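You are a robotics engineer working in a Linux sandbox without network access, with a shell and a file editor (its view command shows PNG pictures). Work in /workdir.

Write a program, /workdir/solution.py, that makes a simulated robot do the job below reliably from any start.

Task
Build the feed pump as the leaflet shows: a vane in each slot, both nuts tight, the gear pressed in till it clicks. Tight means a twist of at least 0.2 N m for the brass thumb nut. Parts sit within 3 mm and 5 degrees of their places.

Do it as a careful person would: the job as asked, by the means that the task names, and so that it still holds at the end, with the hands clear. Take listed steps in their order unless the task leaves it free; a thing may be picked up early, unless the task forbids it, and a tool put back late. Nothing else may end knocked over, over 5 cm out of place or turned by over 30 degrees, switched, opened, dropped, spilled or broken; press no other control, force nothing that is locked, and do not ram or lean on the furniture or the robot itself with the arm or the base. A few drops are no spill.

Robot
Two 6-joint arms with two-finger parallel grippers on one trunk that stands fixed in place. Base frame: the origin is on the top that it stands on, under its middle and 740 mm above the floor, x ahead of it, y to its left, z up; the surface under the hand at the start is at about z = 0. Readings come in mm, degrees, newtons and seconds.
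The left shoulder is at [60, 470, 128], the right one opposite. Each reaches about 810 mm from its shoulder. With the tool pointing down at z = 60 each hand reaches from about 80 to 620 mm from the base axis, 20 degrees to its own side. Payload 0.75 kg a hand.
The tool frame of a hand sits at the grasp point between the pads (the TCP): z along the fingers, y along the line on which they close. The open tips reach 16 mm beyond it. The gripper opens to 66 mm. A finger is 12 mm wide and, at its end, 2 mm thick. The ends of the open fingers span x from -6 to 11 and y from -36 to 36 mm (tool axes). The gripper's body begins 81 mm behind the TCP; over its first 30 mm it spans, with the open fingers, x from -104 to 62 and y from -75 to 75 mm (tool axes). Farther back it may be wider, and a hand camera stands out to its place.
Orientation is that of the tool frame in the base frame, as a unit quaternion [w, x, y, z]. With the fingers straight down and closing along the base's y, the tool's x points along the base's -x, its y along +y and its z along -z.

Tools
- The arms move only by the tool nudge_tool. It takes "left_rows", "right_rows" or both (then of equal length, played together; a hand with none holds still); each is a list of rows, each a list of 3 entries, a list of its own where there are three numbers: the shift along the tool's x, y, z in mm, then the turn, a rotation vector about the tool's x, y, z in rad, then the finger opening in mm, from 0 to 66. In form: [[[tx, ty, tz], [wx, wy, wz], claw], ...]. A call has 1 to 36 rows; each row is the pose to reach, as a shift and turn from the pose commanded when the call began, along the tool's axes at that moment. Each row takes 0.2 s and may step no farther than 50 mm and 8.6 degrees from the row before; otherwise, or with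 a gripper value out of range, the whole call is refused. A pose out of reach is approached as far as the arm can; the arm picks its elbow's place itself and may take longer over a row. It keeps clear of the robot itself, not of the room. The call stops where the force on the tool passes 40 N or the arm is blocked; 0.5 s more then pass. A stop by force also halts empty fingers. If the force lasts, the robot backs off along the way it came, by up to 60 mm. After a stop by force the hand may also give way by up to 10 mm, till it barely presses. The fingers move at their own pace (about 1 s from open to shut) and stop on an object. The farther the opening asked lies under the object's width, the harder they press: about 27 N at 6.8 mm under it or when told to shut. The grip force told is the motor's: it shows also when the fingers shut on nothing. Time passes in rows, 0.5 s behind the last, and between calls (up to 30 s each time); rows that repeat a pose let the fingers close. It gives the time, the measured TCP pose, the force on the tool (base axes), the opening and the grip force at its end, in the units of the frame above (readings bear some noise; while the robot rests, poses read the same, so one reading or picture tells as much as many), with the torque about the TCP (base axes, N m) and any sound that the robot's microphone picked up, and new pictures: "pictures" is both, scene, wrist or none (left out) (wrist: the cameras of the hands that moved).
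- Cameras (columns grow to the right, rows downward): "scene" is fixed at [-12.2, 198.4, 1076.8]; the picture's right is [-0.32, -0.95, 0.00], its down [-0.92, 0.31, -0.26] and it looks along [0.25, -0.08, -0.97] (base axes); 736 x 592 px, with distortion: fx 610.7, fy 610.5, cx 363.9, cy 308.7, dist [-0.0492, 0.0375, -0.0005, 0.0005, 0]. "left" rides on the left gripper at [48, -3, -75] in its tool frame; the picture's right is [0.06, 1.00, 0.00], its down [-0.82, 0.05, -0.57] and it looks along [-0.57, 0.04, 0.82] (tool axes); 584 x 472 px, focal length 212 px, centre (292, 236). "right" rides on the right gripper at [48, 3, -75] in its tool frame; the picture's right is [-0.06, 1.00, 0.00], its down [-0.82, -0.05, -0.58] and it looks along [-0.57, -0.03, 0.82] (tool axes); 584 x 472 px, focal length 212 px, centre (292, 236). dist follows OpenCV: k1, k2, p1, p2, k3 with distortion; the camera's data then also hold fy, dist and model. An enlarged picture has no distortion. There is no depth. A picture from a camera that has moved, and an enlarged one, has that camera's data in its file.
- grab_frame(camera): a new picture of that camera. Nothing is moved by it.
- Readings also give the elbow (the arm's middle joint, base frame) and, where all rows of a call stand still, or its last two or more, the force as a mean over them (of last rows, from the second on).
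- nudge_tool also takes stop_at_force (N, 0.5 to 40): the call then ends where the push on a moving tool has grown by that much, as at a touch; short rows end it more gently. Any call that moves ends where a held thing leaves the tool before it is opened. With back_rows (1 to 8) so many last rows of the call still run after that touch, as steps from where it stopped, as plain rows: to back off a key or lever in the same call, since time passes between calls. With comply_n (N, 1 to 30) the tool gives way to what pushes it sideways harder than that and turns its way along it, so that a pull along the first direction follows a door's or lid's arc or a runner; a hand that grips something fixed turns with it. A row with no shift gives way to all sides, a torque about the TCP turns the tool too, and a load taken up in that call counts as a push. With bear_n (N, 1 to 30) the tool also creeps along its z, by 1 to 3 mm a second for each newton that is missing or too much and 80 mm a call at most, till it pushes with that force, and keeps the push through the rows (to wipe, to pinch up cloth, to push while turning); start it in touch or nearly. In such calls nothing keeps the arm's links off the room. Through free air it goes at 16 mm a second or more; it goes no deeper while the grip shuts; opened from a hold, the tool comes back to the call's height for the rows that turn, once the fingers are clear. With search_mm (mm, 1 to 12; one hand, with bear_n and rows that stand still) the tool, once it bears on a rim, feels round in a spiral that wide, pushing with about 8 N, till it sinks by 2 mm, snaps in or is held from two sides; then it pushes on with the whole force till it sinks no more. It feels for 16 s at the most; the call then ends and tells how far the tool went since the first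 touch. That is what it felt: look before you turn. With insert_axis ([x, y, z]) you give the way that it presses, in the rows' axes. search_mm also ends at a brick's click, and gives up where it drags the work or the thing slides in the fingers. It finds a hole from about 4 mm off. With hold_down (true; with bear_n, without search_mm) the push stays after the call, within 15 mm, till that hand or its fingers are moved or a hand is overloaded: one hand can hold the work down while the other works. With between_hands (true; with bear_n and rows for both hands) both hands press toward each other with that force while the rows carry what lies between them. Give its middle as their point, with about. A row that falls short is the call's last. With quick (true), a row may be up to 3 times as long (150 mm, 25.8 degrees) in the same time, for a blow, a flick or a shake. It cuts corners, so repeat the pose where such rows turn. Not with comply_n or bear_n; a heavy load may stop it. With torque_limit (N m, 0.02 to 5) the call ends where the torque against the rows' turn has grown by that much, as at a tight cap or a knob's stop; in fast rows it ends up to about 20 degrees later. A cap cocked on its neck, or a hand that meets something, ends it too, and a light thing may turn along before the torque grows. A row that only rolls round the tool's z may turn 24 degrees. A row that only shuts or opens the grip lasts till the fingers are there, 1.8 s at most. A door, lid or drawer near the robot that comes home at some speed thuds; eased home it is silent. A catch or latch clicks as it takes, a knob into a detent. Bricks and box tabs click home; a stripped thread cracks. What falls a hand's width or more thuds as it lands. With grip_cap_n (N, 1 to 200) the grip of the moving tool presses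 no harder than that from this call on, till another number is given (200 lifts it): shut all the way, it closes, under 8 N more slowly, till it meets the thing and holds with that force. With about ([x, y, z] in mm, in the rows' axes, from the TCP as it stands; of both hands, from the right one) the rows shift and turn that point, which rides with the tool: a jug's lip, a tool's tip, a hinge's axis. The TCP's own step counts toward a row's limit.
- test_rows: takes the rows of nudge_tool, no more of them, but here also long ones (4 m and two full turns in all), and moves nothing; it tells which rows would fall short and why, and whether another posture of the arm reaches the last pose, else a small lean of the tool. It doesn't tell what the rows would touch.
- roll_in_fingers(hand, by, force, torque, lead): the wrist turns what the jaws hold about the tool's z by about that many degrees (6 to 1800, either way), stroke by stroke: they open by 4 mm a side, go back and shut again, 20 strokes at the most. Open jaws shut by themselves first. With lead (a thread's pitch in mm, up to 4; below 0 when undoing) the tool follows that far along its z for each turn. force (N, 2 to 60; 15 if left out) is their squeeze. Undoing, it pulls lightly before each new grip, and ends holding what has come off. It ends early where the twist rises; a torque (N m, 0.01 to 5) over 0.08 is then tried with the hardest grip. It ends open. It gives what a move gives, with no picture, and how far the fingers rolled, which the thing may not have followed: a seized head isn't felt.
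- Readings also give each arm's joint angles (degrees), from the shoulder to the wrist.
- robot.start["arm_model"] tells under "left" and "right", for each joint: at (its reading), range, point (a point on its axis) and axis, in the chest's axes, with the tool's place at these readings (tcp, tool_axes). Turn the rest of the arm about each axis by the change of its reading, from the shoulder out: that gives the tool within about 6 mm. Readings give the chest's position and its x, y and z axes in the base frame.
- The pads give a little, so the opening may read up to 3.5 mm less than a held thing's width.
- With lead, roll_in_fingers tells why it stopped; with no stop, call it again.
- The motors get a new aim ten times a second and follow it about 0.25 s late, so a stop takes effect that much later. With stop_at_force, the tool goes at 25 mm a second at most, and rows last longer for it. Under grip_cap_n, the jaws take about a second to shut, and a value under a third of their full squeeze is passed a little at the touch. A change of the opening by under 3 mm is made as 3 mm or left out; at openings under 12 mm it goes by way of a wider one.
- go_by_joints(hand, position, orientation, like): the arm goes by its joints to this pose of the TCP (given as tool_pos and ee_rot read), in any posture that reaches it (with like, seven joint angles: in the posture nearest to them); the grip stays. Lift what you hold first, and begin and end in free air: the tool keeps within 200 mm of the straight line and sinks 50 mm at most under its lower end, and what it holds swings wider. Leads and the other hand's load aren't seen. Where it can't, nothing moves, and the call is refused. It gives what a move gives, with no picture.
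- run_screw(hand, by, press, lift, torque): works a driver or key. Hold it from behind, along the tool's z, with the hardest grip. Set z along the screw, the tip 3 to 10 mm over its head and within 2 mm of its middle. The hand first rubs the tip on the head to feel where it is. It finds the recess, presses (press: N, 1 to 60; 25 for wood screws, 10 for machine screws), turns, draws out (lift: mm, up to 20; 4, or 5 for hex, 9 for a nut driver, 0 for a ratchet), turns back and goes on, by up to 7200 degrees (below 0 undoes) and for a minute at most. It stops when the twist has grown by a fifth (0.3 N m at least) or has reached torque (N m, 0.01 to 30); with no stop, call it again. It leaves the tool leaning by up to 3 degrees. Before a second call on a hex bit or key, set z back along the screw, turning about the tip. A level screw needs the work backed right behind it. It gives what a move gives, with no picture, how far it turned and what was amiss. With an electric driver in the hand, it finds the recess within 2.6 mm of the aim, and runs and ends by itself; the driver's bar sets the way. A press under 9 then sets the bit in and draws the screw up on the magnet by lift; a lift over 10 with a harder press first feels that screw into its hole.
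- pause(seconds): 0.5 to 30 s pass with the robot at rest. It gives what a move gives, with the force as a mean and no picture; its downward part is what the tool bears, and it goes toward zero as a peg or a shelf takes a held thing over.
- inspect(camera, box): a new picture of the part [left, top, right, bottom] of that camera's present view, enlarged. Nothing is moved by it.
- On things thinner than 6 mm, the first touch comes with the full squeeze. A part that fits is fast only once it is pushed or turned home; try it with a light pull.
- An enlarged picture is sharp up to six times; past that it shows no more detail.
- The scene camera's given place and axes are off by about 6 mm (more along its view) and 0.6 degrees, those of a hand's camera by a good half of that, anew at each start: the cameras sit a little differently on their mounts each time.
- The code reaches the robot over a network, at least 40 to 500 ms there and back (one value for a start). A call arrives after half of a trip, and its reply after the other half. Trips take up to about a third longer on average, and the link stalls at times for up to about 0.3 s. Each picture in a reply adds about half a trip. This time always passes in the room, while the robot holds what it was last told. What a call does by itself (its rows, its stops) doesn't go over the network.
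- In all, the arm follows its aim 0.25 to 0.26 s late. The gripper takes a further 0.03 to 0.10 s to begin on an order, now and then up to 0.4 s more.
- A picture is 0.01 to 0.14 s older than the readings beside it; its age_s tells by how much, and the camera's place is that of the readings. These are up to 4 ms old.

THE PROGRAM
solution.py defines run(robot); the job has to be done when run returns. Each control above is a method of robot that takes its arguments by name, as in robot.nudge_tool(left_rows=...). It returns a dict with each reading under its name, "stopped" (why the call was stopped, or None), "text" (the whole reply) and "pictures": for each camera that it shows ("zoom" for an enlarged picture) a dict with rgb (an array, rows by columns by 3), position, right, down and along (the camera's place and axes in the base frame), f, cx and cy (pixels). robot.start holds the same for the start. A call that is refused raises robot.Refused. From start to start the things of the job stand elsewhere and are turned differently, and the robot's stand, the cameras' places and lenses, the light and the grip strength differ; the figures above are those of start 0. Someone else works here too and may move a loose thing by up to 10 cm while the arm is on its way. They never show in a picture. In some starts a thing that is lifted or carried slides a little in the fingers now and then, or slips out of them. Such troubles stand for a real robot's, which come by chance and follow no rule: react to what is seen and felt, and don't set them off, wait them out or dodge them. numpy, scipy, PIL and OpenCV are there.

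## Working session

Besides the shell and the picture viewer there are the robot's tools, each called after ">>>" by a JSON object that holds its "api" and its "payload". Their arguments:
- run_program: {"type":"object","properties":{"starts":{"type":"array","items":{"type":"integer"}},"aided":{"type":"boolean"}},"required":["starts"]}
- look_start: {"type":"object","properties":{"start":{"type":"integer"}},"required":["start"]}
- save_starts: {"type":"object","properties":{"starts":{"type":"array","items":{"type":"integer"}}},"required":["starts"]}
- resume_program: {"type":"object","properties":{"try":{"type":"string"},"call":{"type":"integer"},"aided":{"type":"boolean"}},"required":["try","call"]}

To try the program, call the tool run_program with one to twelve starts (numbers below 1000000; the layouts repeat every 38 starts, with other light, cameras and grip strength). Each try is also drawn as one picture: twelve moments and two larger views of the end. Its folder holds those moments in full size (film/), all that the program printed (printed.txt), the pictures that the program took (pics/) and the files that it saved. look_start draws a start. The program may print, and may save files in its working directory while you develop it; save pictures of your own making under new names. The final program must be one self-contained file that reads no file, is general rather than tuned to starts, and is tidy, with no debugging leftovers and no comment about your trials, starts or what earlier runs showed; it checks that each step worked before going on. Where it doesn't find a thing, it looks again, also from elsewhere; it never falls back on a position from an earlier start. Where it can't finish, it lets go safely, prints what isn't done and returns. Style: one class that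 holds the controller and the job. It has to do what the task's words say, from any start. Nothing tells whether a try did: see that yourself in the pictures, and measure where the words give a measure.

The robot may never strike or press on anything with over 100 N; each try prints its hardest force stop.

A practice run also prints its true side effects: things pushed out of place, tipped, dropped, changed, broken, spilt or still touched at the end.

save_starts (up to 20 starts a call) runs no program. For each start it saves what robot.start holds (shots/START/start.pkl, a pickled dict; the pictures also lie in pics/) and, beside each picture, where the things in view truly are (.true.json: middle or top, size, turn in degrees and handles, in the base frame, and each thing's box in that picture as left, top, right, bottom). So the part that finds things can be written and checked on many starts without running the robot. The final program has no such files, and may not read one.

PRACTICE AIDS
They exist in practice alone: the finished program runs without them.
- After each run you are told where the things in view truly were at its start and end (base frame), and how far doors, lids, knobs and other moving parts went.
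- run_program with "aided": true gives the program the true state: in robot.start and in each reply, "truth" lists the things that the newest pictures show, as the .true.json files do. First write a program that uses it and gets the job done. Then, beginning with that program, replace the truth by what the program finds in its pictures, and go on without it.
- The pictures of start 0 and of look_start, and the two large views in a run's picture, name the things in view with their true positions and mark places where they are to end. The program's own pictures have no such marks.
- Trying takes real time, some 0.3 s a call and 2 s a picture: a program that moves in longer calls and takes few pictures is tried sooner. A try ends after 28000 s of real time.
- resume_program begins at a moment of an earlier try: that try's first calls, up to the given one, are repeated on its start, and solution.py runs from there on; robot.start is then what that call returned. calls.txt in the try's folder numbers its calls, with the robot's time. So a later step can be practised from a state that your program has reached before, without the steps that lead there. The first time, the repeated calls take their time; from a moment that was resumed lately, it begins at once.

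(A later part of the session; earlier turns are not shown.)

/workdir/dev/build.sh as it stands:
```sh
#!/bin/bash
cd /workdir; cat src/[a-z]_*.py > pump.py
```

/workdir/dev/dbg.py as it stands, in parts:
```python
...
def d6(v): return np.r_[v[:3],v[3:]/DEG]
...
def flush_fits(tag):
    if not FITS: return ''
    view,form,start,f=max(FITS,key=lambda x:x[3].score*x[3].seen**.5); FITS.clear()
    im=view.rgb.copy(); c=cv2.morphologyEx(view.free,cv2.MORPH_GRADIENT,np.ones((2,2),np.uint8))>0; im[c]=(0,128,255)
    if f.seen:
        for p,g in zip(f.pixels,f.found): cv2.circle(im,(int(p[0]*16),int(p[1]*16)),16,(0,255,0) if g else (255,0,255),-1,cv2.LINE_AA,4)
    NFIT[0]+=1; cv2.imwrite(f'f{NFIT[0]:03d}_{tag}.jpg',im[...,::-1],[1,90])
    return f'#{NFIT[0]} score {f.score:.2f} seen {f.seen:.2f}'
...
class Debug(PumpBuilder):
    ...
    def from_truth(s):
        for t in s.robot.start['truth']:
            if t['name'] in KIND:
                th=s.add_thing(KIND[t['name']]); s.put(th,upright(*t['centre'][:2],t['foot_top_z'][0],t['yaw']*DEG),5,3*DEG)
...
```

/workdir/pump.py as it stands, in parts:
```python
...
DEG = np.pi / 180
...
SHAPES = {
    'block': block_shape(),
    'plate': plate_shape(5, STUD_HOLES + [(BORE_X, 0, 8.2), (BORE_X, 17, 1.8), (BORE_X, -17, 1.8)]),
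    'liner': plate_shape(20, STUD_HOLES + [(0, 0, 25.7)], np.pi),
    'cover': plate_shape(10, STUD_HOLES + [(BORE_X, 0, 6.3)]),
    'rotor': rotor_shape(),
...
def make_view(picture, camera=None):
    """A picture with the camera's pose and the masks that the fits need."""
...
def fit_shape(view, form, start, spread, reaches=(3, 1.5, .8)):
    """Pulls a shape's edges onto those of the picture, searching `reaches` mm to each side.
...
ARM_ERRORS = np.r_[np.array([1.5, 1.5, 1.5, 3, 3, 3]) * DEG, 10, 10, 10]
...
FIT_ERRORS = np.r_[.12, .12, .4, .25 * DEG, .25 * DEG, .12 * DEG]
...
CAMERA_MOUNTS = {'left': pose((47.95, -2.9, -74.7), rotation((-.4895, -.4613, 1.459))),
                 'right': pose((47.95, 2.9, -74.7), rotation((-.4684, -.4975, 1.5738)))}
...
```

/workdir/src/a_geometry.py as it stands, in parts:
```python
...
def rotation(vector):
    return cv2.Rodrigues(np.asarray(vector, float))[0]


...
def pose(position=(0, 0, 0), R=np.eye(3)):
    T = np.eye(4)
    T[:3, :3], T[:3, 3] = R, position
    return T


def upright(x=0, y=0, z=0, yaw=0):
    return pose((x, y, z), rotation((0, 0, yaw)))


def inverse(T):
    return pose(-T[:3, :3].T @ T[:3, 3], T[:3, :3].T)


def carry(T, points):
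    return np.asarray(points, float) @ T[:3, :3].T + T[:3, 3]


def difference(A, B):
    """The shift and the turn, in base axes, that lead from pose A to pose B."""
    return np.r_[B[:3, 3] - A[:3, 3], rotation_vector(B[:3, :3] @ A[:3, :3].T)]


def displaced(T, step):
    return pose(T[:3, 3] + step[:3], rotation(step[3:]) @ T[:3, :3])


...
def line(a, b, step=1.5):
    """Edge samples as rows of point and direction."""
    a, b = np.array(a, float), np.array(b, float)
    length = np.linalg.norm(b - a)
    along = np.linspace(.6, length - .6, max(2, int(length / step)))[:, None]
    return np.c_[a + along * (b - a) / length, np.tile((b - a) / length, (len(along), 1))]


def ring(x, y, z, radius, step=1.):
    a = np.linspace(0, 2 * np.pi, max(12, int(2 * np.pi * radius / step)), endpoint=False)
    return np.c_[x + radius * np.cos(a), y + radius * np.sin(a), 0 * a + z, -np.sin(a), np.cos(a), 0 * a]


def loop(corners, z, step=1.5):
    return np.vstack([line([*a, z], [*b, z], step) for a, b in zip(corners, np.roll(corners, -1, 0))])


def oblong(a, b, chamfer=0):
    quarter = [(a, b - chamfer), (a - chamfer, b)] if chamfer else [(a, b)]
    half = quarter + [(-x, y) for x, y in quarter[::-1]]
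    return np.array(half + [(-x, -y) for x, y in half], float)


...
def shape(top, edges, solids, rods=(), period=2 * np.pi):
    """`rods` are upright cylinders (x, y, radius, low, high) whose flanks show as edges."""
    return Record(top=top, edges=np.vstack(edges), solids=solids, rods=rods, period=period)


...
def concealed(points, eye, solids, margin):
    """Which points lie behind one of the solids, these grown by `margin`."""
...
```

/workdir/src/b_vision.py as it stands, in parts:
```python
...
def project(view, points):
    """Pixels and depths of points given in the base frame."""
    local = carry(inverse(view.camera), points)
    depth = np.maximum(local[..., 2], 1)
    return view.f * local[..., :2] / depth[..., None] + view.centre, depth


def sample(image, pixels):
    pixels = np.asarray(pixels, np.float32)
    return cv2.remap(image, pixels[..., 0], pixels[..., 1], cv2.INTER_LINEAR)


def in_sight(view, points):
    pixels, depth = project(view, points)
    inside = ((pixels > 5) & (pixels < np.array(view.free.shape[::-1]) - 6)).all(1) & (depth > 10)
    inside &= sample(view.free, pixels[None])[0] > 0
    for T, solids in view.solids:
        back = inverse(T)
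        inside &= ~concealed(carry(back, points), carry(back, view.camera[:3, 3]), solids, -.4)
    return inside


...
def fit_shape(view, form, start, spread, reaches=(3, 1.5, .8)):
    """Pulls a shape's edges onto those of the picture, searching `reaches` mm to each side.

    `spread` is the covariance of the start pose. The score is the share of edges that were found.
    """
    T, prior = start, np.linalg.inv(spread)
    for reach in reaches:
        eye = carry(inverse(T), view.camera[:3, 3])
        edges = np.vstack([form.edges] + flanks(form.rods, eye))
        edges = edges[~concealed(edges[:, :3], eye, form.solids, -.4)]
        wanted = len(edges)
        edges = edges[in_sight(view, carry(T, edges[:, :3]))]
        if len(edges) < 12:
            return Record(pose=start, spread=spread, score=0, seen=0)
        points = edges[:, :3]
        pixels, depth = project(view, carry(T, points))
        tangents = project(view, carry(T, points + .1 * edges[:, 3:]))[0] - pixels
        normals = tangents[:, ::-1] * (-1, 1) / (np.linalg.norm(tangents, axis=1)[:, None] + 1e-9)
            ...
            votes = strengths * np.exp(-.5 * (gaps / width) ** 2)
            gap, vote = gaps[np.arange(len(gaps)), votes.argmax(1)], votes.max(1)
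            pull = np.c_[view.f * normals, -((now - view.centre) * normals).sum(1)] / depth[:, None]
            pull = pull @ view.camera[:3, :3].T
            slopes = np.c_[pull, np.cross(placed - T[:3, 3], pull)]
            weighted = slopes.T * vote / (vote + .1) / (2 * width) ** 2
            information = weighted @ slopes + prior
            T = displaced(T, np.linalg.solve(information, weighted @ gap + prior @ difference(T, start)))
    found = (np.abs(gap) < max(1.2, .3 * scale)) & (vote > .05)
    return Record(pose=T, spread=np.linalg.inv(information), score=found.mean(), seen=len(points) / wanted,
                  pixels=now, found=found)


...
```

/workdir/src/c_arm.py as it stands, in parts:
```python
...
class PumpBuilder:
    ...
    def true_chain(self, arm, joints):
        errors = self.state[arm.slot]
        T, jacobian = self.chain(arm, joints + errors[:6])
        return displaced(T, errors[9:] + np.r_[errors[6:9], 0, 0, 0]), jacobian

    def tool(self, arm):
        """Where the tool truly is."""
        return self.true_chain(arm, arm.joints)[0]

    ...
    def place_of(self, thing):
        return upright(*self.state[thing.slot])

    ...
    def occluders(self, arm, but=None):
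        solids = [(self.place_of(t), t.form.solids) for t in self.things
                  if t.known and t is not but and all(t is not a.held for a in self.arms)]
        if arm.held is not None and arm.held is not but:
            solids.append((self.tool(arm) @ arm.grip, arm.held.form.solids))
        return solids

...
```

```bash
cd /workdir/runs; cat 013_start32/log.txt | cut -c1-170; cut -c1-150 013_start1/log.txt; grep mount 013*/log.txt
```

```text
[2 t1] mount left True #1 score 1.00 seen 1.00 [ 2.57 -0.77 -2.09  0.01 -0.21 -0.21]
[4 t2] mount right True #2 score 1.00 seen 1.00 [ 5.47  0.96 -2.23 -0.08  0.15 -0.04]
[7 t12] sight left block True #3 score 0.81 seen 1.00 inn [ 9.53  2.87 -2.59  0.35 -0.84 -2.22] at [ 91.72 232.16  -0.    -1.03]
[9 t14] sight left block True #4 score 0.88 seen 1.00 inn [-1.3   1.42 -0.45  0.55  0.19  0.32] at [ 91.5  232.04   0.    -0.67]
[11 t19] sight left block True #5 score 0.81 seen 0.98 inn [-1.7   2.22 -0.24  0.2  -0.   -0.06] at [ 91.44 232.13   0.    -0.94]
[13 t24] sight left block True #6 score 0.84 seen 1.00 inn [-2.09 -0.9   1.28 -0.03 -0.52 -0.07] at [ 91.24 231.81   0.    -0.8 ]
[15 t26] sight left block True #7 score 0.84 seen 1.00 inn [-0.28  0.07  0.52  0.25 -0.41 -0.01] at [ 91.21 231.75   0.    -1.08]
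[17 t34] sight left plate True #8 score 0.91 seen 0.92 inn [ 5.31 -1.51  2.6  -0.29 -0.3  -1.22] at [360.33 387.97  12.04 -98.81]
[17 t34] [-0.56 -0.3  -1.17  1.2   0.87  0.49] [-4.01  0.4  -5.03 -0.09  0.   -1.09]
[2 t1] mount left True #1 score 0.98 seen 0.98 [-2.55 -0.12  5.29 -0.09  0.01 -0.01]
[4 t2] mount right True #2 score 1.00 seen 1.00 [ 1.68  2.07 -4.55  0.28 -0.04  0.12]
[7 t12] sight left block True #3 score 0.83 seen 0.93 inn [  1.17 -20.06   2.71  -3.82  -2.25   2.18] at [298.62 100.15  -0.   -88.77]
[9 t17] sight left block True #4 score 0.79 seen 1.00 inn [-1.46  1.3   0.14 -0.87 -0.07  0.08] at [298.58 100.71  -0.   -88.49]
[11 t19] sight left block True #5 score 0.81 seen 1.00 inn [-0.59  0.22  0.12 -0.61 -0.46 -0.1 ] at [298.28 100.92  -0.   -88.34]
[13 t24] sight left block True #6 score 0.90 seen 0.98 inn [-1.76 -0.13 -1.33  1.53 -0.5   0.26] at [298.19 100.36  -0.   -88.78]
[15 t28] sight left block True #7 score 0.76 seen 1.00 inn [-0.53 -0.31 -2.    0.64  0.35 -0.3 ] at [298.27 100.12  -0.   -88.6 ]
[17 t31] sight left block True #8 score 0.90 seen 1.00 inn [-0.54 -0.82  0.77  0.77  0.53  0.12] at [298.27  99.86  -0.   -88.43]
[20 t41] sight left plate True #9 score 0.85 seen 0.90 inn [-2.15  1.52 -0.21  0.15  0.3   1.72] at [392.1  257.57  12.   -89.84]
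[22 t46] sight left plate True #10 score 0.86 seen 1.00 inn [-1.19  1.69  0.04  0.28  0.39  0.14] at [391.86 257.98  12.   -89.62]
[24 t49] sight left plate True #11 score 0.88 seen 1.00 inn [-0.46  0.23 -0.2   0.23  0.    0.02] at [391.67 257.83  11.99 -89.43]
[26 t55] sight left plate True #12 score 0.79 seen 0.86 inn [-1.9  -1.01 -0.33  0.3  -0.02  0.01] at [391.53 257.58  11.99 -89.26]
[28 t60] sight left plate True #13 score 0.85 seen 1.00 inn [ 0.62 -1.59  0.52  0.11  0.25  0.08] at [391.45 257.3   11.99 -89.36]
[30 t62] sight left plate True #14 score 0.95 seen 1.00 inn [-0.09 -0.57 -0.37  0.48  0.35  0.09] at [391.4  257.21  11.98 -89.39]
[33 t73] sight left liner True #15 score 0.74 seen 0.90 inn [ 0.04 -1.06  0.64  0.17 -0.83  1.34] at [247.79 298.41   0.01 -85.93]
[35 t78] sight left liner True #16 score 0.84 seen 1.00 inn [-1.09  1.61  0.11 -0.6   0.07  0.16] at [247.35 299.09   0.01 -85.94]
[37 t81] sight left liner True #17 score 0.88 seen 1.00 inn [-0.33 -0.21 -0.09 -0.1  -0.15  0.04] at [247.3  299.05   0.01 -85.92]
[39 t86] sight left liner True #18 score 0.87 seen 0.87 inn [-1.74 -0.99  0.22  0.24  0.87  0.15] at [247.08 298.78   0.01 -85.86]
[41 t91] sight left liner True #19 score 0.87 seen 1.00 inn [ 0.71 -1.03  0.61 -0.27 -0.03  0.05] at [247.18 298.64   0.01 -85.9 ]
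[43 t93] sight left liner True #20 score 0.81 seen 1.00 inn [-0.08 -0.94 -0.09  0.12 -0.07  0.06] at [247.11 298.49   0.01 -85.96]
[46 t103] sight left rotor True #21 score 0.96 seen 1.00 inn [ 0.05  1.67 -0.79  0.27 -0.26  1.42] at [436.84 132.9   -0.02  57.11]
[48 t108] sight left rotor True #22 score 0.99 seen 1.00 inn [-2.44  0.86  0.2   0.45 -0.08  0.07] at [435.84 132.91  -0.02  57.41]
[50 t110] sight left rotor True #23 score 0.98 seen 1.00 inn [-0.13 -0.05 -0.12  0.41 -0.26  0.2 ] at [435.76 132.81  -0.02  57.39]
[52 t116] sight left rotor True #24 score 0.98 seen 1.00 inn [-0.55 -2.78 -0.16 -0.33  0.37 -0.1 ] at [435.79 132.28  -0.02  57.18]
[55 t124] sight left vane True #25 score 0.95 seen 1.00 inn [-0.26 -0.26  0.43  0.74  0.25 -2.55] at [214.91   8.58   0.    48.2 ]
[57 t130] sight left vane True #26 score 0.95 seen 1.00 inn [-1.45  0.79 -1.46  0.09 -0.35  1.71] at [214.21   9.05  -0.02  49.05]
[59 t132] sight left vane True #27 score 0.96 seen 1.00 inn [-0.14 -0.64 -2.79  0.18 -0.19 -0.07] at [214.37   8.83  -0.03  48.78]
[61 t137] sight left vane True #28 score 0.99 seen 1.00 inn [-1.01 -0.74 -1.7  -0.29  0.68  0.84] at [213.97   8.66  -0.05  49.07]
[64 t147] sight left cover True #29 score 0.83 seen 1.00 inn [ 0.01 -2.53  0.37  0.3   0.38  1.24] at [139.09 157.22   0.01 142.06]
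[66 t150] sight left cover True #30 score 0.92 seen 1.00 inn [-0.26 -0.03  0.34  0.18  0.17  0.04] at [138.92 157.01   0.02 142.1 ]
[68 t155] sight left cover True #31 score 0.85 seen 0.87 inn [ 0.28  2.21  0.7   0.54 -0.76  0.03] at [138.94 157.63   0.03 142.04]
[70 t160] sight left cover True #32 score 0.89 seen 1.00 inn [-1.16  0.95  0.09 -0.41 -0.74  0.04] at [138.63 158.06   0.04 142.13]
[72 t163] sight left cover True #33 score 0.94 seen 1.00 inn [-1.32  0.31  0.19 -0.62 -0.14  0.04] at [138.27 158.07   0.04 142.03]
[74 t168] sight left cover True #34 score 0.86 seen 0.86 inn [-0.67 -1.69  0.72 -0.78  0.79 -0.03] at [138.23 157.85   0.05 142.  ]
[77 t177] sight left gear True #35 score 0.89 seen 1.00 inn [ 0.88  1.48 -0.13  0.17 -0.02  0.  ] at [ 381.65   65.07   -0.   -170.  ]
[79 t182] sight left gear True #36 score 0.82 seen 1.00 inn [-2.35  0.86  0.07  0.27 -0.03 -0.01] at [ 380.73   65.29   -0.01 -170.02]
[81 t184] sight left gear True #37 score 0.93 seen 1.00 inn [-0.14 -0.09 -0.07  0.31 -0.27  0.2 ] at [ 380.72   65.27   -0.01 -170.01]
[83 t190] sight left gear True #38 score 0.94 seen 1.00 inn [-1.6  -2.36 -0.3   0.13  0.24  0.  ] at [ 380.27   64.47   -0.02 -170.06]
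[83 t190] [ 0.04  0.16  0.49  0.13  3.51 -1.79] [13.77  1.01  2.39  1.1   1.34  0.35]
013_start1/log.txt:[2 t1] mount left True #1 score 0.98 seen 0.98 [-2.55 -0.12  5.29 -0.09  0.01 -0.01]
013_start1/log.txt:[4 t2] mount right True #2 score 1.00 seen 1.00 [ 1.68  2.07 -4.55  0.28 -0.04  0.12]
013_start21/log.txt:[2 t1] mount left True #1 score 1.00 seen 0.96 [-2.18  0.16  9.08  0.01 -0.3  -0.29]
013_start21/log.txt:[4 t2] mount right True #2 score 1.00 seen 1.00 [ 4.15  0.49 -6.15  0.03 -0.1   0.38]
013_start29/log.txt:[2 t1] mount left True #1 score 1.00 seen 1.00 [ 1.5   0.49 -3.31 -0.24 -0.14 -0.48]
013_start29/log.txt:[4 t2] mount right True #2 score 1.00 seen 1.00 [ 1.41  3.11 -1.8   0.39 -0.1   0.08]
013_start32/log.txt:[2 t1] mount left True #1 score 1.00 seen 1.00 [ 2.57 -0.77 -2.09  0.01 -0.21 -0.21]
013_start32/log.txt:[4 t2] mount right True #2 score 1.00 seen 1.00 [ 5.47  0.96 -2.23 -0.08  0.15 -0.04]
```

```bash
cd /workdir; cat > dev/replay.py <<'E'
import sys; sys.path.insert(0,'/workdir/dev')
from dbg import *
from scipy.optimize import least_squares
def load(path):
    d=pickle.load(open(path,'rb')); rb=Record(start=d['start'],Refused=Exception)
    b=Debug(rb); b.from_truth(); b.state=d['state'].copy()
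    for a,m in zip(b.arms,d['mounts']): a.mount=m
    vs=[]
    for k in d['keep']:
        rgb=cv2.imdecode(k['png'],1); v=make_view(dict(rgb=rgb,f=k['f'],cx=k['centre'][0]+.5,cy=k['centre'][1]+.5),k['camera'])
        v.free=np.unpackbits(k['free'])[:rgb.shape[0]*rgb.shape[1]].reshape(rgb.shape[:2]); v.k=k; vs.append(v)
    return b,vs
def multi(view,form,T,spread,n=6,seed=0):
    rng=np.random.default_rng(seed)
    fs=[pump.fit_shape(view,form,T if i==0 else displaced(T,rng.multivariate_normal(np.zeros(6),spread/4)),spread,(2,1,.6)) for i in range(n)]
    return max(fs,key=lambda f:f.score),fs
E
cat > dev/bundle.py <<'E'
from replay import *
for s in sys.argv[1:]:
    b,vs=load(f'/workdir/runs/013_start{s}/data.pkl'); L=b.arms[0]; obs=[]
    for v in vs:
        if v.k['tag']=='mount': continue
        t=b.things[v.k['tag']]; L.joints=v.k['joints']; v.camera=b.tool(L)@L.mount; v.solids=b.occluders(L,t)
        f,fs=multi(v,t.form,b.place_of(t),np.diag(np.r_[3,3,3,np.full(3,2*DEG)]**2)); FITS.clear()
        if f.score>.7: obs.append((t,L.joints,inverse(v.camera)@f.pose,np.linalg.cholesky(np.linalg.inv(4*f.spread+np.diag(FIT_ERRORS**2)+np.diag(np.r_[.4,.4,.4,np.full(3,.2*DEG)]**2))).T,f.score))
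    x0=b.state.copy(); x0[L.slot[9:]]=0; ids=np.r_[L.slot[:9],np.concatenate([t.slot[[0,1,3]] for t in {id(o[0]):o[0] for o in obs}.values()])]
    def res(x,raw=False):
        b.state=x0.copy(); b.state[ids]+=x[6:]; X=pose(x[:3],rotation(x[3:6])); r=[]
        for t,q,M,W,_ in obs:
            e=difference(b.place_of(t),b.true_chain(L,q)[0]@X@L.mount@M); r.append(d6(e) if raw else W@e)
        return np.array(r) if raw else np.r_[np.concatenate(r),x[:3]/5,x[3:6]/(1*DEG),b.state[L.slot[:9]]/ARM_ERRORS,x[15:]/np.tile([10,10,.1],(len(x)-15)//3)]
    r=least_squares(res,np.zeros(6+len(ids)),loss='soft_l1',x_scale='jac'); E=res(r.x,True)
    print(s,len(obs),'tool',d6(r.x[:6]),'dq',b.state[L.slot[:6]]/DEG,b.state[L.slot[6:9]],'mount',d6(difference(CAMERA_MOUNTS['left'],L.mount)))
    for k in SHAPES:
        m=[o[0].kind==k for o in obs]
        if any(m): print('  ',k,sum(m),'mean',E[m].mean(0),'sd',E[m].std(0),'score',np.mean([o[4] for o,u in zip(obs,m) if u]).round(2))
E
cd dev; time python bundle.py 1 29 21
```

```text
1 36 tool [-1.43 -0.06  0.24  0.16  0.2   0.19] dq [-0.48  0.11  0.34  0.15  3.67 -2.06] [ 9.61 -0.48  1.8 ] mount [-2.55 -0.12  5.29 -0.09  0.01 -0.01]
   block 6 mean [-0.04  0.    0.36 -0.27  0.14  0.01] sd [0.39 0.77 0.9  0.69 0.29 0.11] score 0.89
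   plate 6 mean [-0.   -0.    0.19  0.05  0.23 -0.  ] sd [0.11 0.21 0.13 0.19 0.18 0.06] score 0.86
   liner 6 mean [-0.01 -0.04 -0.54 -0.04  0.1  -0.  ] sd [0.17 0.3  0.61 0.3  0.63 0.1 ] score 0.82
   cover 6 mean [-0.    0.01  0.49 -0.07 -0.04  0.01] sd [0.17 0.22 0.37 0.58 0.55 0.03] score 0.86
   rotor 4 mean [ 0.24 -0.   -0.85  0.09 -0.4   0.05] sd [0.37 0.69 0.16 0.98 0.6  0.22] score 0.97
   vane 4 mean [ 0.18 -0.11 -1.55  0.27 -0.09 -0.14] sd [0.09 0.21 0.96 0.7  0.95 0.29] score 0.95
   gear 4 mean [ 0.09  0.06  0.31  0.09 -0.14  0.09] sd [0.48 0.56 0.18 0.25 0.45 0.16] score 0.91
29 29 tool [-1.6  -0.09 -1.68  0.07  0.28  0.  ] dq [ 0.72 -0.17  0.58 -1.52 -2.22 -0.04] [-3.07 -0.9  -1.4 ] mount [ 1.5   0.49 -3.31 -0.24 -0.14 -0.48]
   block 6 mean [-0.06 -0.08  0.17 -0.4   0.03  0.01] sd [0.72 0.32 0.95 0.3  0.62 0.14] score 0.81
   plate 5 mean [ 0.02  0.02 -0.08 -0.06  0.2   0.  ] sd [0.32 0.35 0.08 0.29 0.46 0.05] score 0.91
   cover 6 mean [ 0.05  0.02  0.12  0.13  0.25 -0.  ] sd [0.28 0.2  0.38 0.83 0.19 0.04] score 0.84
   rotor 4 mean [-0.11 -0.3  -0.11 -0.45  0.21 -0.07] sd [0.63 0.43 0.33 0.4  0.86 0.16] score 0.98
   vane 8 mean [ 0.2   0.15 -0.04  0.46 -1.08 -0.03] sd [0.9  0.22 1.3  0.51 2.17 0.44] score 0.98
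21 39 tool [-1.71 -0.06  0.34  0.05  0.12 -0.02] dq [-1.27 -0.81 -0.07  4.74 -2.09  0.18] [-1.52  9.99 -3.27] mount [-2.18  0.16  9.08  0.01 -0.3  -0.29]
   block 5 mean [-0.03  0.05 -0.67  0.05  0.06  0.02] sd [0.61 0.75 1.27 0.66 0.37 0.15] score 0.83
   plate 6 mean [-0.03  0.02  1.96  0.05 -0.36  0.01] sd [0.32 0.3  0.16 0.11 0.3  0.06] score 0.87
   liner 6 mean [ 0.04  0.03 -0.11 -0.04 -0.38  0.06] sd [0.35 0.39 0.4  0.28 0.88 0.15] score 0.85
   cover 6 mean [ 0.04  0.01  0.58  0.31 -0.34 -0.  ] sd [0.34 0.11 0.21 1.02 0.3  0.04] score 0.86
   rotor 4 mean [ 0.46  0.18 -1.11  0.3  -0.72  0.05] sd [0.38 0.65 0.7  0.77 0.45 0.15] score 0.98
   nut 8 mean [ 0.07 -0.16 -2.04  0.1  -0.19  0.05] sd [0.25 0.2  0.34 0.57 0.51 0.14] score 1.0
   gear 4 mean [ 0.05  0.06  0.16  0.05 -0.08  0.09] sd [0.39 0.46 0.54 0.57 0.4  0.15] score 0.95
real	0m13.799s
user	0m14.330s
sys	0m0.384s
```

```bash
cd /workdir; python - <<'E'
import cv2,numpy as np,glob
fs=['013_start1/f013_plate','013_start1/f019_liner','013_start1/f033_cover','013_start1/f023_rotor','013_start1/f027_vane','013_start1/f037_gear']
fs=[f'runs/{f}.jpg' for f in fs]+sorted(glob.glob('runs/013_start21/f*_nut.jpg'))[2:3]+sorted(glob.glob('runs/013_start29/f*_vane.jpg'))[1:3]
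ims=[cv2.imread(f) for f in fs]
cv2.imwrite('/tmp/l2.png',np.vstack([np.hstack(ims[i:i+3]) for i in(0,3,6)]))
E
```

```text
(no output)
```

View /tmp/l2.png

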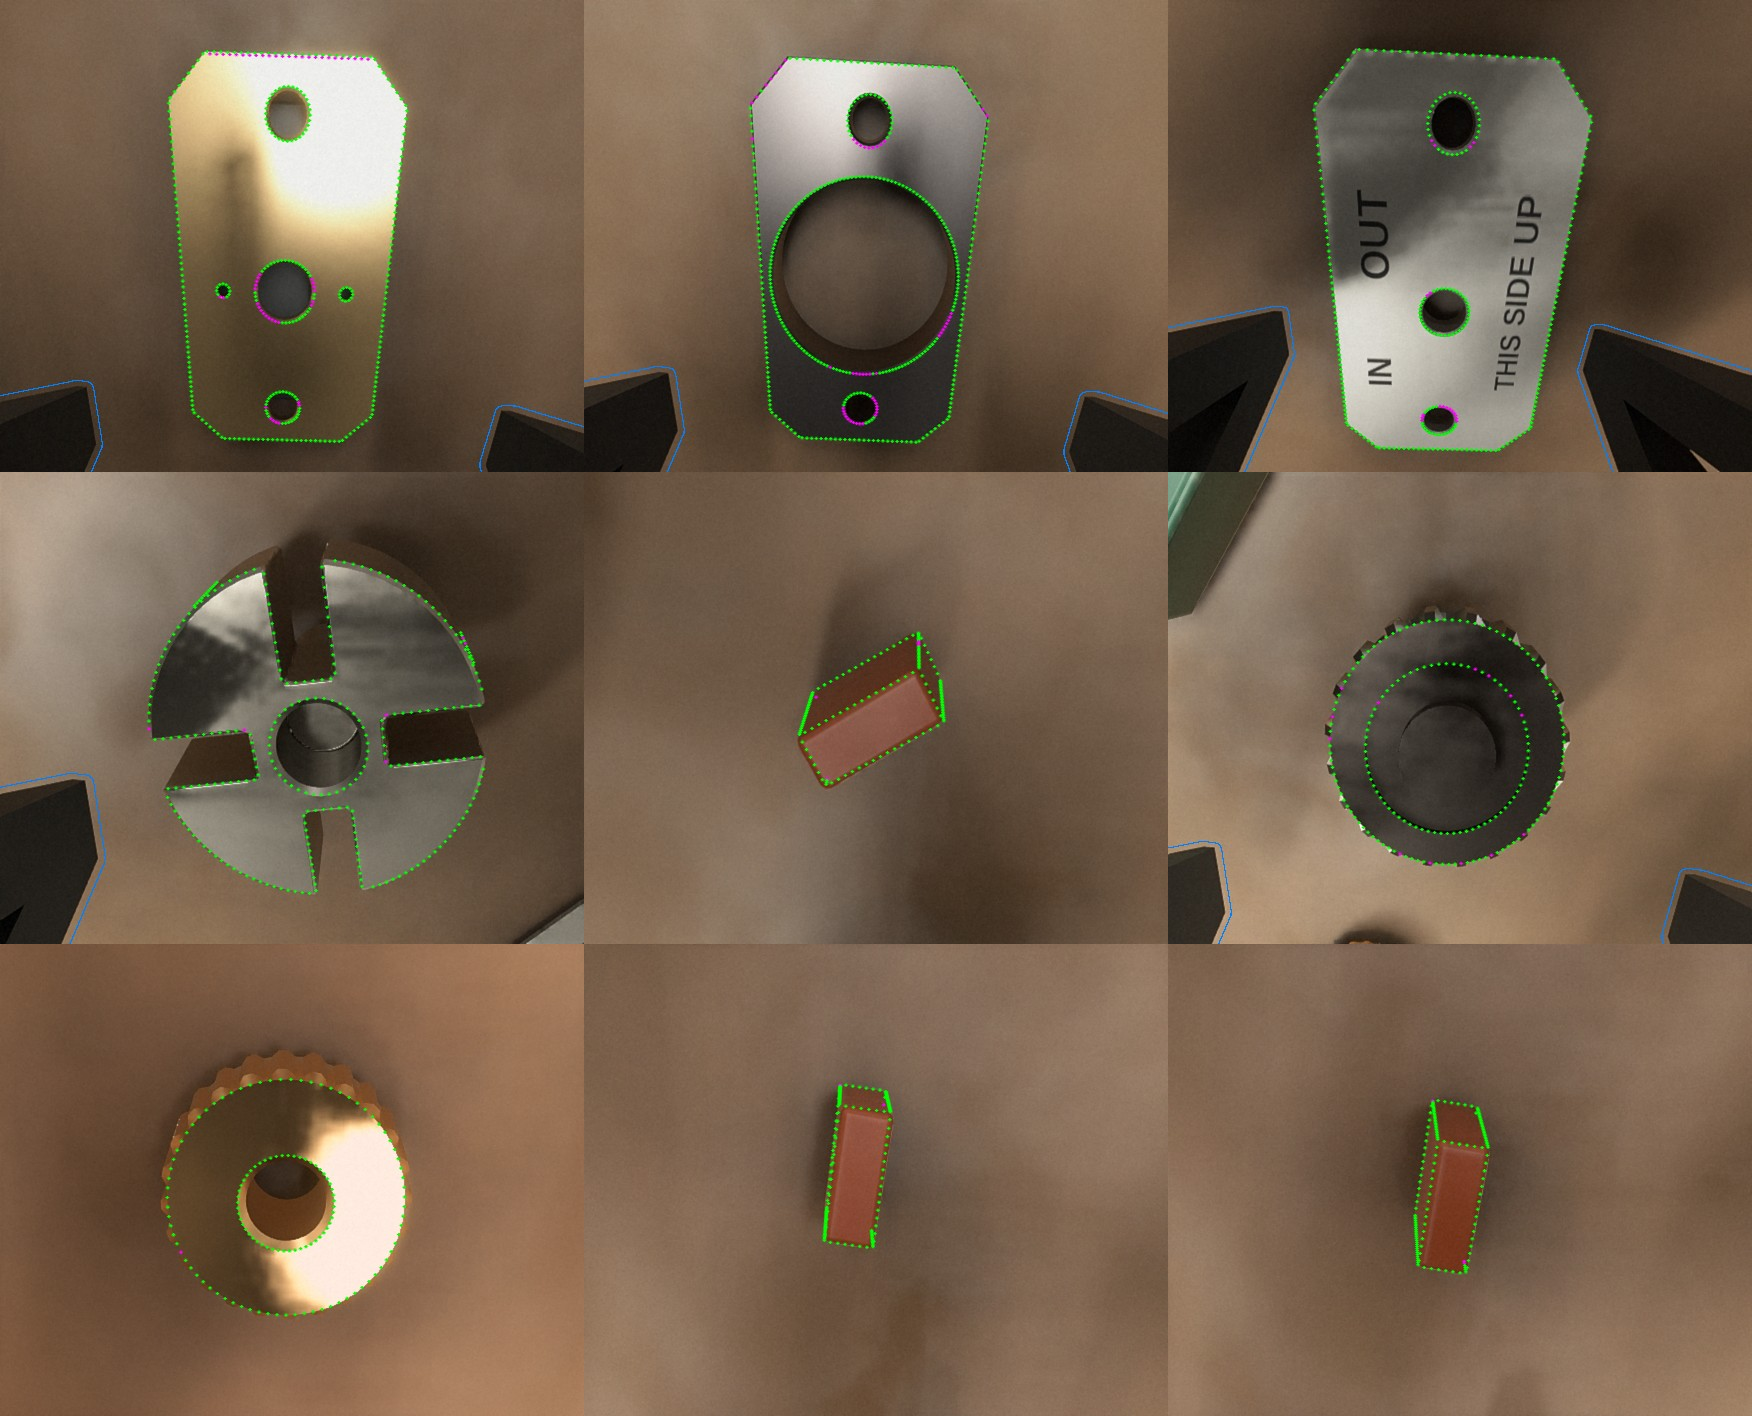

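```bash
cd /workdir; python - <<'E'
p='src/b_vision.py'; s=open(p).read()
s=s.replace("edges = edges[~concealed(edges[:, :3], eye, form.solids, -.4)]","edges = edges[~concealed(edges[:, :3], eye, form.solids, -.02)]")
s=s.replace("solids, -.4)","solids, -.1)")
s=s.replace("""    found = (np.abs(gap) < max(1.2, .3 * scale)) & (vote > .05)
    return Record(pose=T, spread=np.linalg.inv(information), score=found.mean(), seen=len(points) / wanted,
                  pixels=now, found=found)""","""    found = np.exp(-.5 * (gap / width) ** 2) * vote / (vote + .03)
    return Record(pose=T, spread=np.linalg.inv(information), score=found.mean(), seen=len(points) / wanted,
                  pixels=now, found=found)""")
open(p,'w').write(s)
p='dev/dbg.py'; s=open(p).read()
s=s.replace("zip(f.pixels,f.found)","zip(f.pixels,f.found>.4)"); open(p,'w').write(s)
E
dev/build.sh; cat > dev/shapes.py <<'E'
from replay import *
data={}
for s in (1,29,21):
    b,vs=load(f'/workdir/runs/013_start{s}/data.pkl'); L=b.arms[0]
    for v in vs:
        if v.k['tag']=='mount': continue
        t=b.things[v.k['tag']]; L.joints=v.k['joints']; v.camera=b.tool(L)@L.mount; v.solids=b.occluders(L,t)
        f,fs=multi(v,t.form,b.place_of(t),np.diag(np.r_[3,3,3,np.full(3,1*DEG)]**2),3); FITS.clear()
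        if f.score>.5: data.setdefault(t.kind,[]).append((v,f.pose))
import matplotlib; matplotlib.use('Agg'); import matplotlib.pyplot as plt
def rings(xs,z): return lambda d:np.vstack([ring(x,y,z,d,.3) for x,y in xs])
S=[(-37,0),(37,0)]
prims=[('block','outline z29',lambda d:loop(oblong(62+d,36+d,7+.586*d),29),(-3,2)),('block','bore z29',rings([(-3,0)],29),(6,10)),('block','stud z82',rings(S,82),(1.5,5)),('block','stud z80.7',rings(S,80.7),(1.5,5))]
for k,h,r in(('plate',5,8),('liner',20,25.5),('cover',10,6)):
    prims+=[(k,'outline',lambda d,h=h:loop(oblong(48+d,28+d,9+.586*d),h),(-2,2)),(k,'studhole',rings(S,h),(3.2,6.5)),(k,'bore',rings([(0 if k=='liner' else -3,0)],h),(r-2,r+2))]
prims+=[('rotor','rim',rings([(0,0)],39),(19,23)),('rotor','bore',rings([(0,0)],39),(4,8)),('rotor','slot',lambda d:np.vstack([line(carry(upright(yaw=k*np.pi/2),(10,s*d,39)),carry(upright(yaw=k*np.pi/2),(19,s*d,39)),.5) for k in range(4) for s in(-1,1)]),(1.5,5)),
 ('rotor','slotend',lambda d:np.vstack([line(carry(upright(yaw=k*np.pi/2),(d,-2.5,39)),carry(upright(yaw=k*np.pi/2),(d,2.5,39)),.3) for k in range(4)]),(6.5,10)),
 ('nut','rim',rings([(0,0)],15),(10.5,14)),('nut','hole',rings([(0,0)],15),(3,6.5)),('gear','rings',rings([(0,0)],41),(5,19)),('vane','outline',lambda d:loop(oblong(6+d,2.5+d),19,.4),(-1.5,1.5))]
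fig,ax=plt.subplots(5,5,figsize=(17,13)); ax=ax.ravel()
for a,(k,name,fn,(lo,hi)) in zip(ax,prims):
    ds=np.linspace(lo,hi,81 if hi-lo<6 else 281); P=[]
    for v,T in data[k]:
        n=len(fn(ds[40])); rows=[]
        for d in ds:
            E=fn(d); E=E[np.linspace(0,len(E)-1,120).astype(int)]; rows.append(sample(v.tone,project(v,carry(T,E[:,:3]))[0][None])[0])
        rows=np.array(rows); ok=in_sight(v,carry(T,E[:,:3]))
        g=np.linalg.norm(np.gradient(rows,axis=0),axis=2)[:,ok]; g=np.sqrt(g).mean(1); P.append(g/g.max()); a.plot(ds,P[-1],lw=.4)
    a.plot(ds,np.mean(P,0),'k',lw=2); a.set_title(k+' '+name); a.grid()
plt.tight_layout(); plt.savefig('/tmp/l2.png',dpi=90)
E
cd dev; time python shapes.py
```

```text
Traceback (most recent call last):
  File "/workdir/dev/shapes.py", line 10, in <module>
    import matplotlib; matplotlib.use('Agg'); import matplotlib.pyplot as plt
    ^^^^^^^^^^^^^^^^^
ModuleNotFoundError: No module named 'matplotlib'

real	0m4.895s
user	0m4.515s
sys	0m0.528s
```

View /tmp/l2.png

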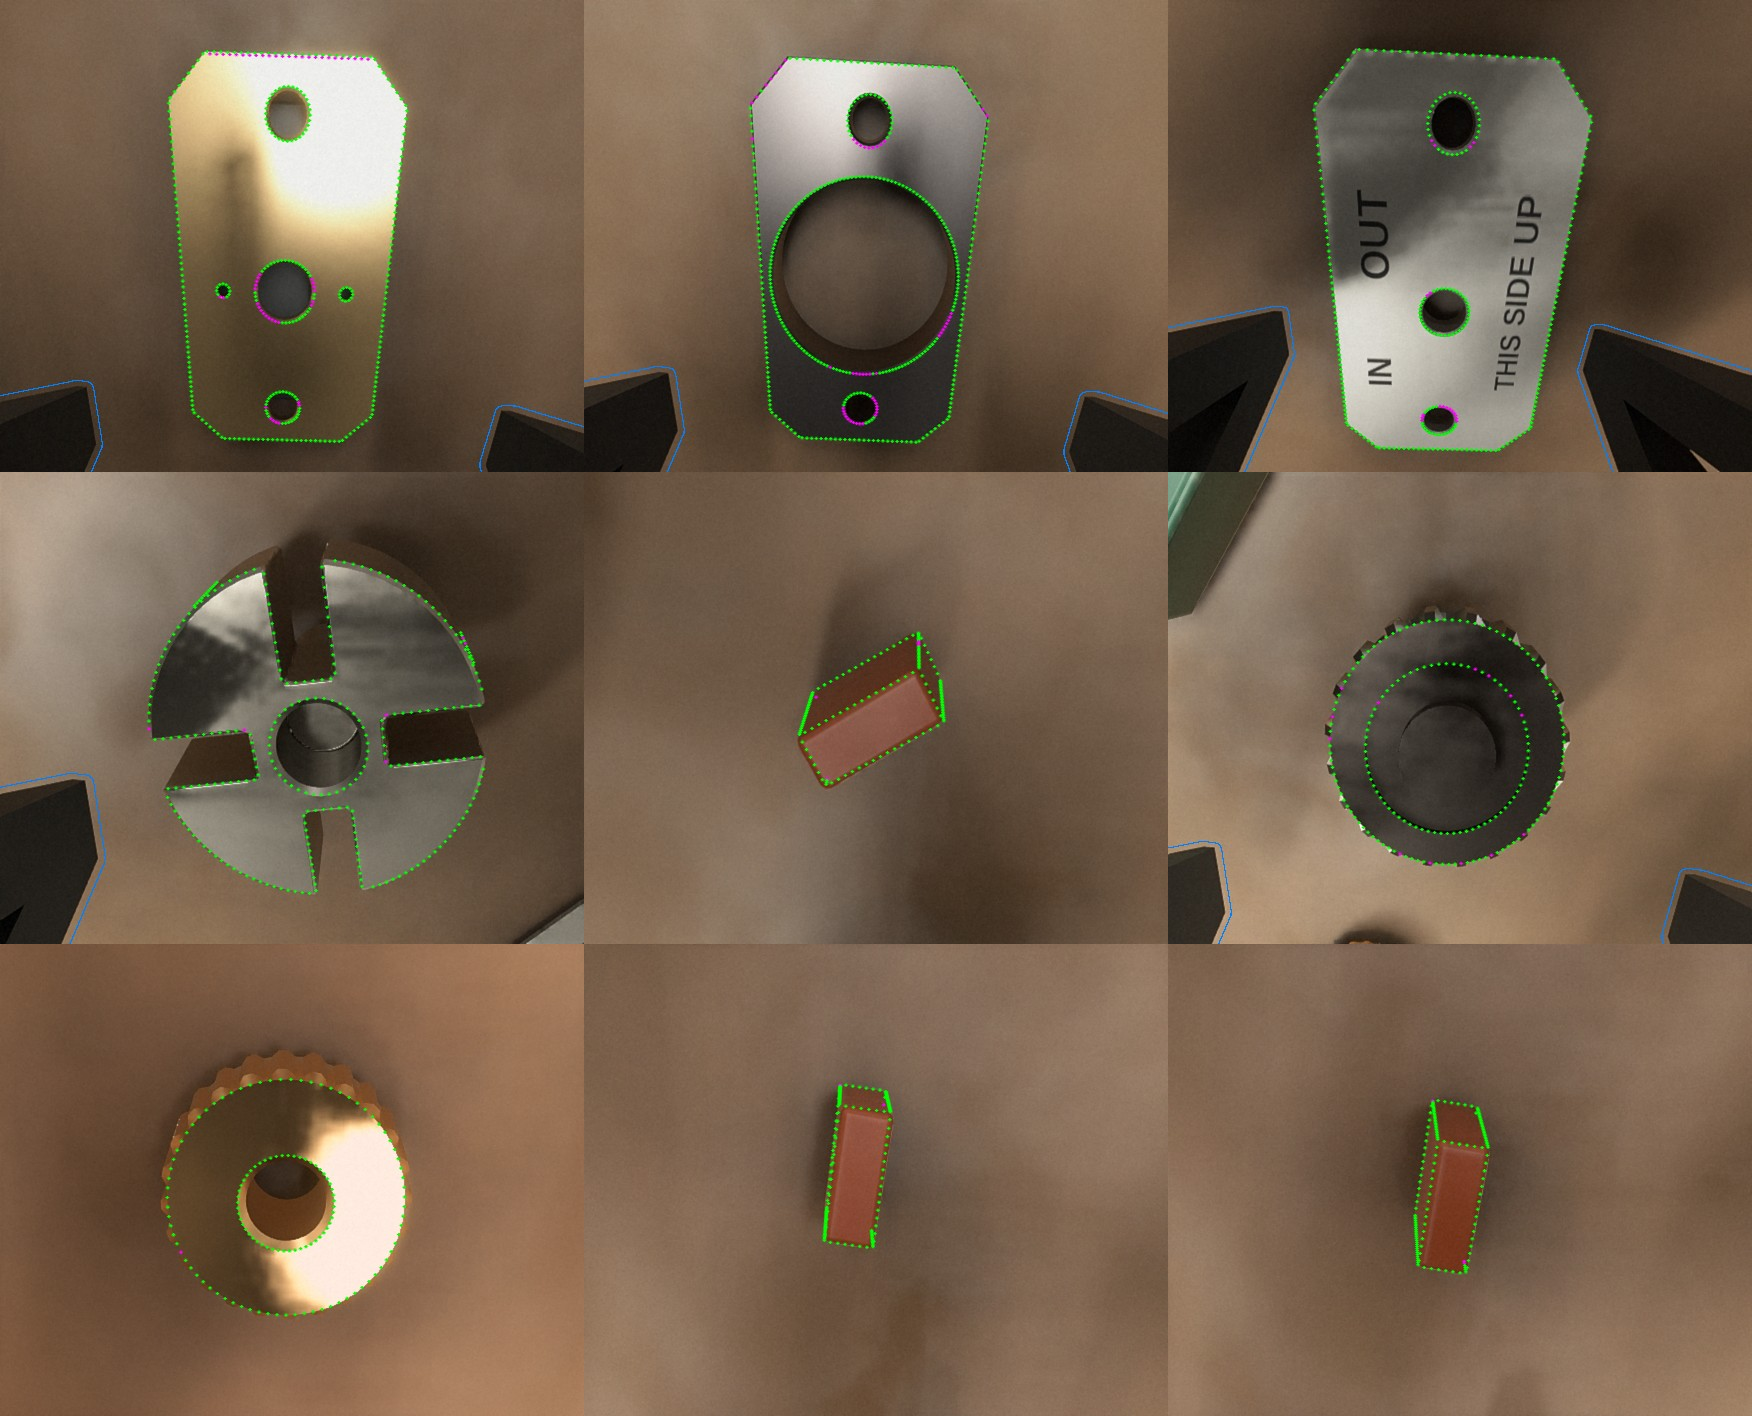

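```bash
cd /workdir/dev; python - <<'E'
s=open('shapes.py').read()
s=s.replace("import matplotlib; matplotlib.use('Agg'); import matplotlib.pyplot as plt\n","from scipy.signal import find_peaks\n")
s=s.replace("fig,ax=plt.subplots(5,5,figsize=(17,13)); ax=ax.ravel()\nfor a,(k,name,fn,(lo,hi)) in zip(ax,prims):","for k,name,fn,(lo,hi) in prims:")
s=s.replace("; a.plot(ds,P[-1],lw=.4)","")
s=s[:s.index("    a.plot(ds,np.mean")]+"    m=np.mean(P,0); pk,_=find_peaks(m,prominence=.01); print(k,name,len(P),[(round(ds[i],2).item(),round(m[i],2).item()) for i in pk if m[i]>.45],' '.join(str(min(9,int(x*10))) for x in m[::4]))\n"
open('shapes.py','w').write(s)
E
python shapes.py
```

```text
block outline z29 17 [(-2.88, 0.46000000834465027), (-1.19, 0.7699999809265137), (-1.06, 0.7300000190734863), (-0.56, 0.8600000143051147), (0.0, 0.9399999976158142), (0.56, 0.9800000190734863), (1.19, 0.7900000214576721)] 2 2 2 3 3 4 5 7 6 6 7 8 9 9 8 8 7 7 6 5 4
block bore z29 17 [(7.55, 0.9800000190734863)] 5 4 5 6 7 8 9 9 9 9 8 8 8 7 7 6 5 4 4 3 3
block stud z82 17 [(2.9, 0.9599999785423279), (4.78, 0.49000000953674316), (4.87, 0.4699999988079071)] 3 3 3 4 5 6 7 8 9 8 7 6 6 6 6 6 5 5 4 4 5
block stud z80.7 17 [(2.9, 0.9200000166893005), (3.12, 0.8600000143051147), (3.82, 0.8399999737739563), (4.78, 0.5600000023841858)] 4 3 4 5 5 6 7 8 9 8 8 7 7 8 8 7 7 6 5 5 6
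plate outline 17 [(0.0, 1.0)] 1 3 1 1 1 1 2 4 5 7 9 8 5 3 2 2 3 2 2 2 2
plate studhole 17 [(4.44, 0.9100000262260437), (5.18, 0.9100000262260437)] 3 4 4 4 5 6 7 8 8 7 7 8 9 8 6 4 3 2 2 2 2
plate bore 17 [(7.4, 0.949999988079071), (8.2, 0.8799999952316284)] 4 4 4 4 5 7 9 9 8 7 8 8 7 5 3 2 2 2 2 2 2
liner outline 12 [(-0.85, 0.47999998927116394), (-0.6, 0.6100000143051147), (0.0, 1.0), (0.9, 0.5099999904632568)] 2 4 2 2 2 3 3 6 6 8 9 8 6 5 4 3 4 2 2 3 2
liner studhole 12 [(5.1, 0.9300000071525574)] 3 4 4 5 5 6 7 8 8 8 9 9 9 8 7 5 4 3 3 3 3
liner bore 12 [(24.85, 0.7799999713897705), (25.6, 0.9700000286102295)] 4 4 4 5 6 7 7 7 7 7 9 9 7 5 4 3 3 3 3 3 3
cover outline 17 [(-0.05, 0.9900000095367432)] 1 2 1 1 1 1 2 4 6 9 9 8 5 3 2 2 2 1 1 2 1
cover studhole 17 [(4.52, 0.9599999785423279), (5.3, 0.8500000238418579)] 2 3 3 4 5 6 7 8 9 8 7 7 8 8 7 5 3 2 1 1 2
cover bore 17 [(5.6, 0.949999988079071), (6.45, 0.7799999713897705)] 3 2 2 3 3 5 7 8 9 8 7 7 7 7 5 3 1 1 1 1 2
rotor rim 12 [(20.8, 0.9800000190734863)] 4 3 3 3 2 3 3 5 8 9 7 5 4 2 2 2 2 2 2 2 2
rotor bore 12 [(5.35, 0.699999988079071), (6.25, 0.9599999785423279)] 4 3 3 3 3 4 6 6 5 4 6 9 7 3 2 2 2 2 3 3 5
rotor slot 12 [(3.29, 0.9800000190734863)] 1 1 1 1 1 1 2 2 4 7 9 8 6 3 2 2 2 1 1 2 1
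rotor slotend 12 [(8.07, 0.9599999785423279)] 3 2 2 2 3 3 3 4 8 9 9 7 4 2 2 1 1 1 1 1 1
nut rim 7 [(12.29, 1.0)] 2 2 2 2 2 2 2 2 2 4 9 8 4 4 3 3 2 2 2 2 2
nut hole 7 [(4.01, 0.7400000095367432), (5.01, 0.9599999785423279)] 2 2 2 2 3 6 7 6 4 3 4 8 8 3 2 1 2 1 1 1 2
gear rings 8 [(7.2, 0.4699999988079071), (11.45, 0.5400000214576721), (11.85, 0.7300000190734863), (16.85, 1.0), (17.05, 0.8600000143051147), (17.3, 0.6000000238418579)] 2 2 2 2 2 2 3 3 4 4 4 4 3 3 3 3 2 2 2 2 2 2 2 2 2 2 2 2 2 3 3 4 5 4 7 6 3 2 2 2 2 2 2 2 2 2 2 2 2 2 2 2 2 2 2 2 2 3 5 9 8 6 5 5 4 3 2 2 2 2 2
vane outline 12 [(-1.09, 0.46000000834465027), (-0.9, 0.5099999904632568), (-0.79, 0.5099999904632568), (-0.49, 0.7699999809265137), (-0.07, 0.9900000095367432), (0.3, 0.550000011920929), (0.49, 0.4699999988079071)] 3 3 3 4 5 4 6 7 7 9 9 6 5 4 4 3 4 3 4 3 5
```

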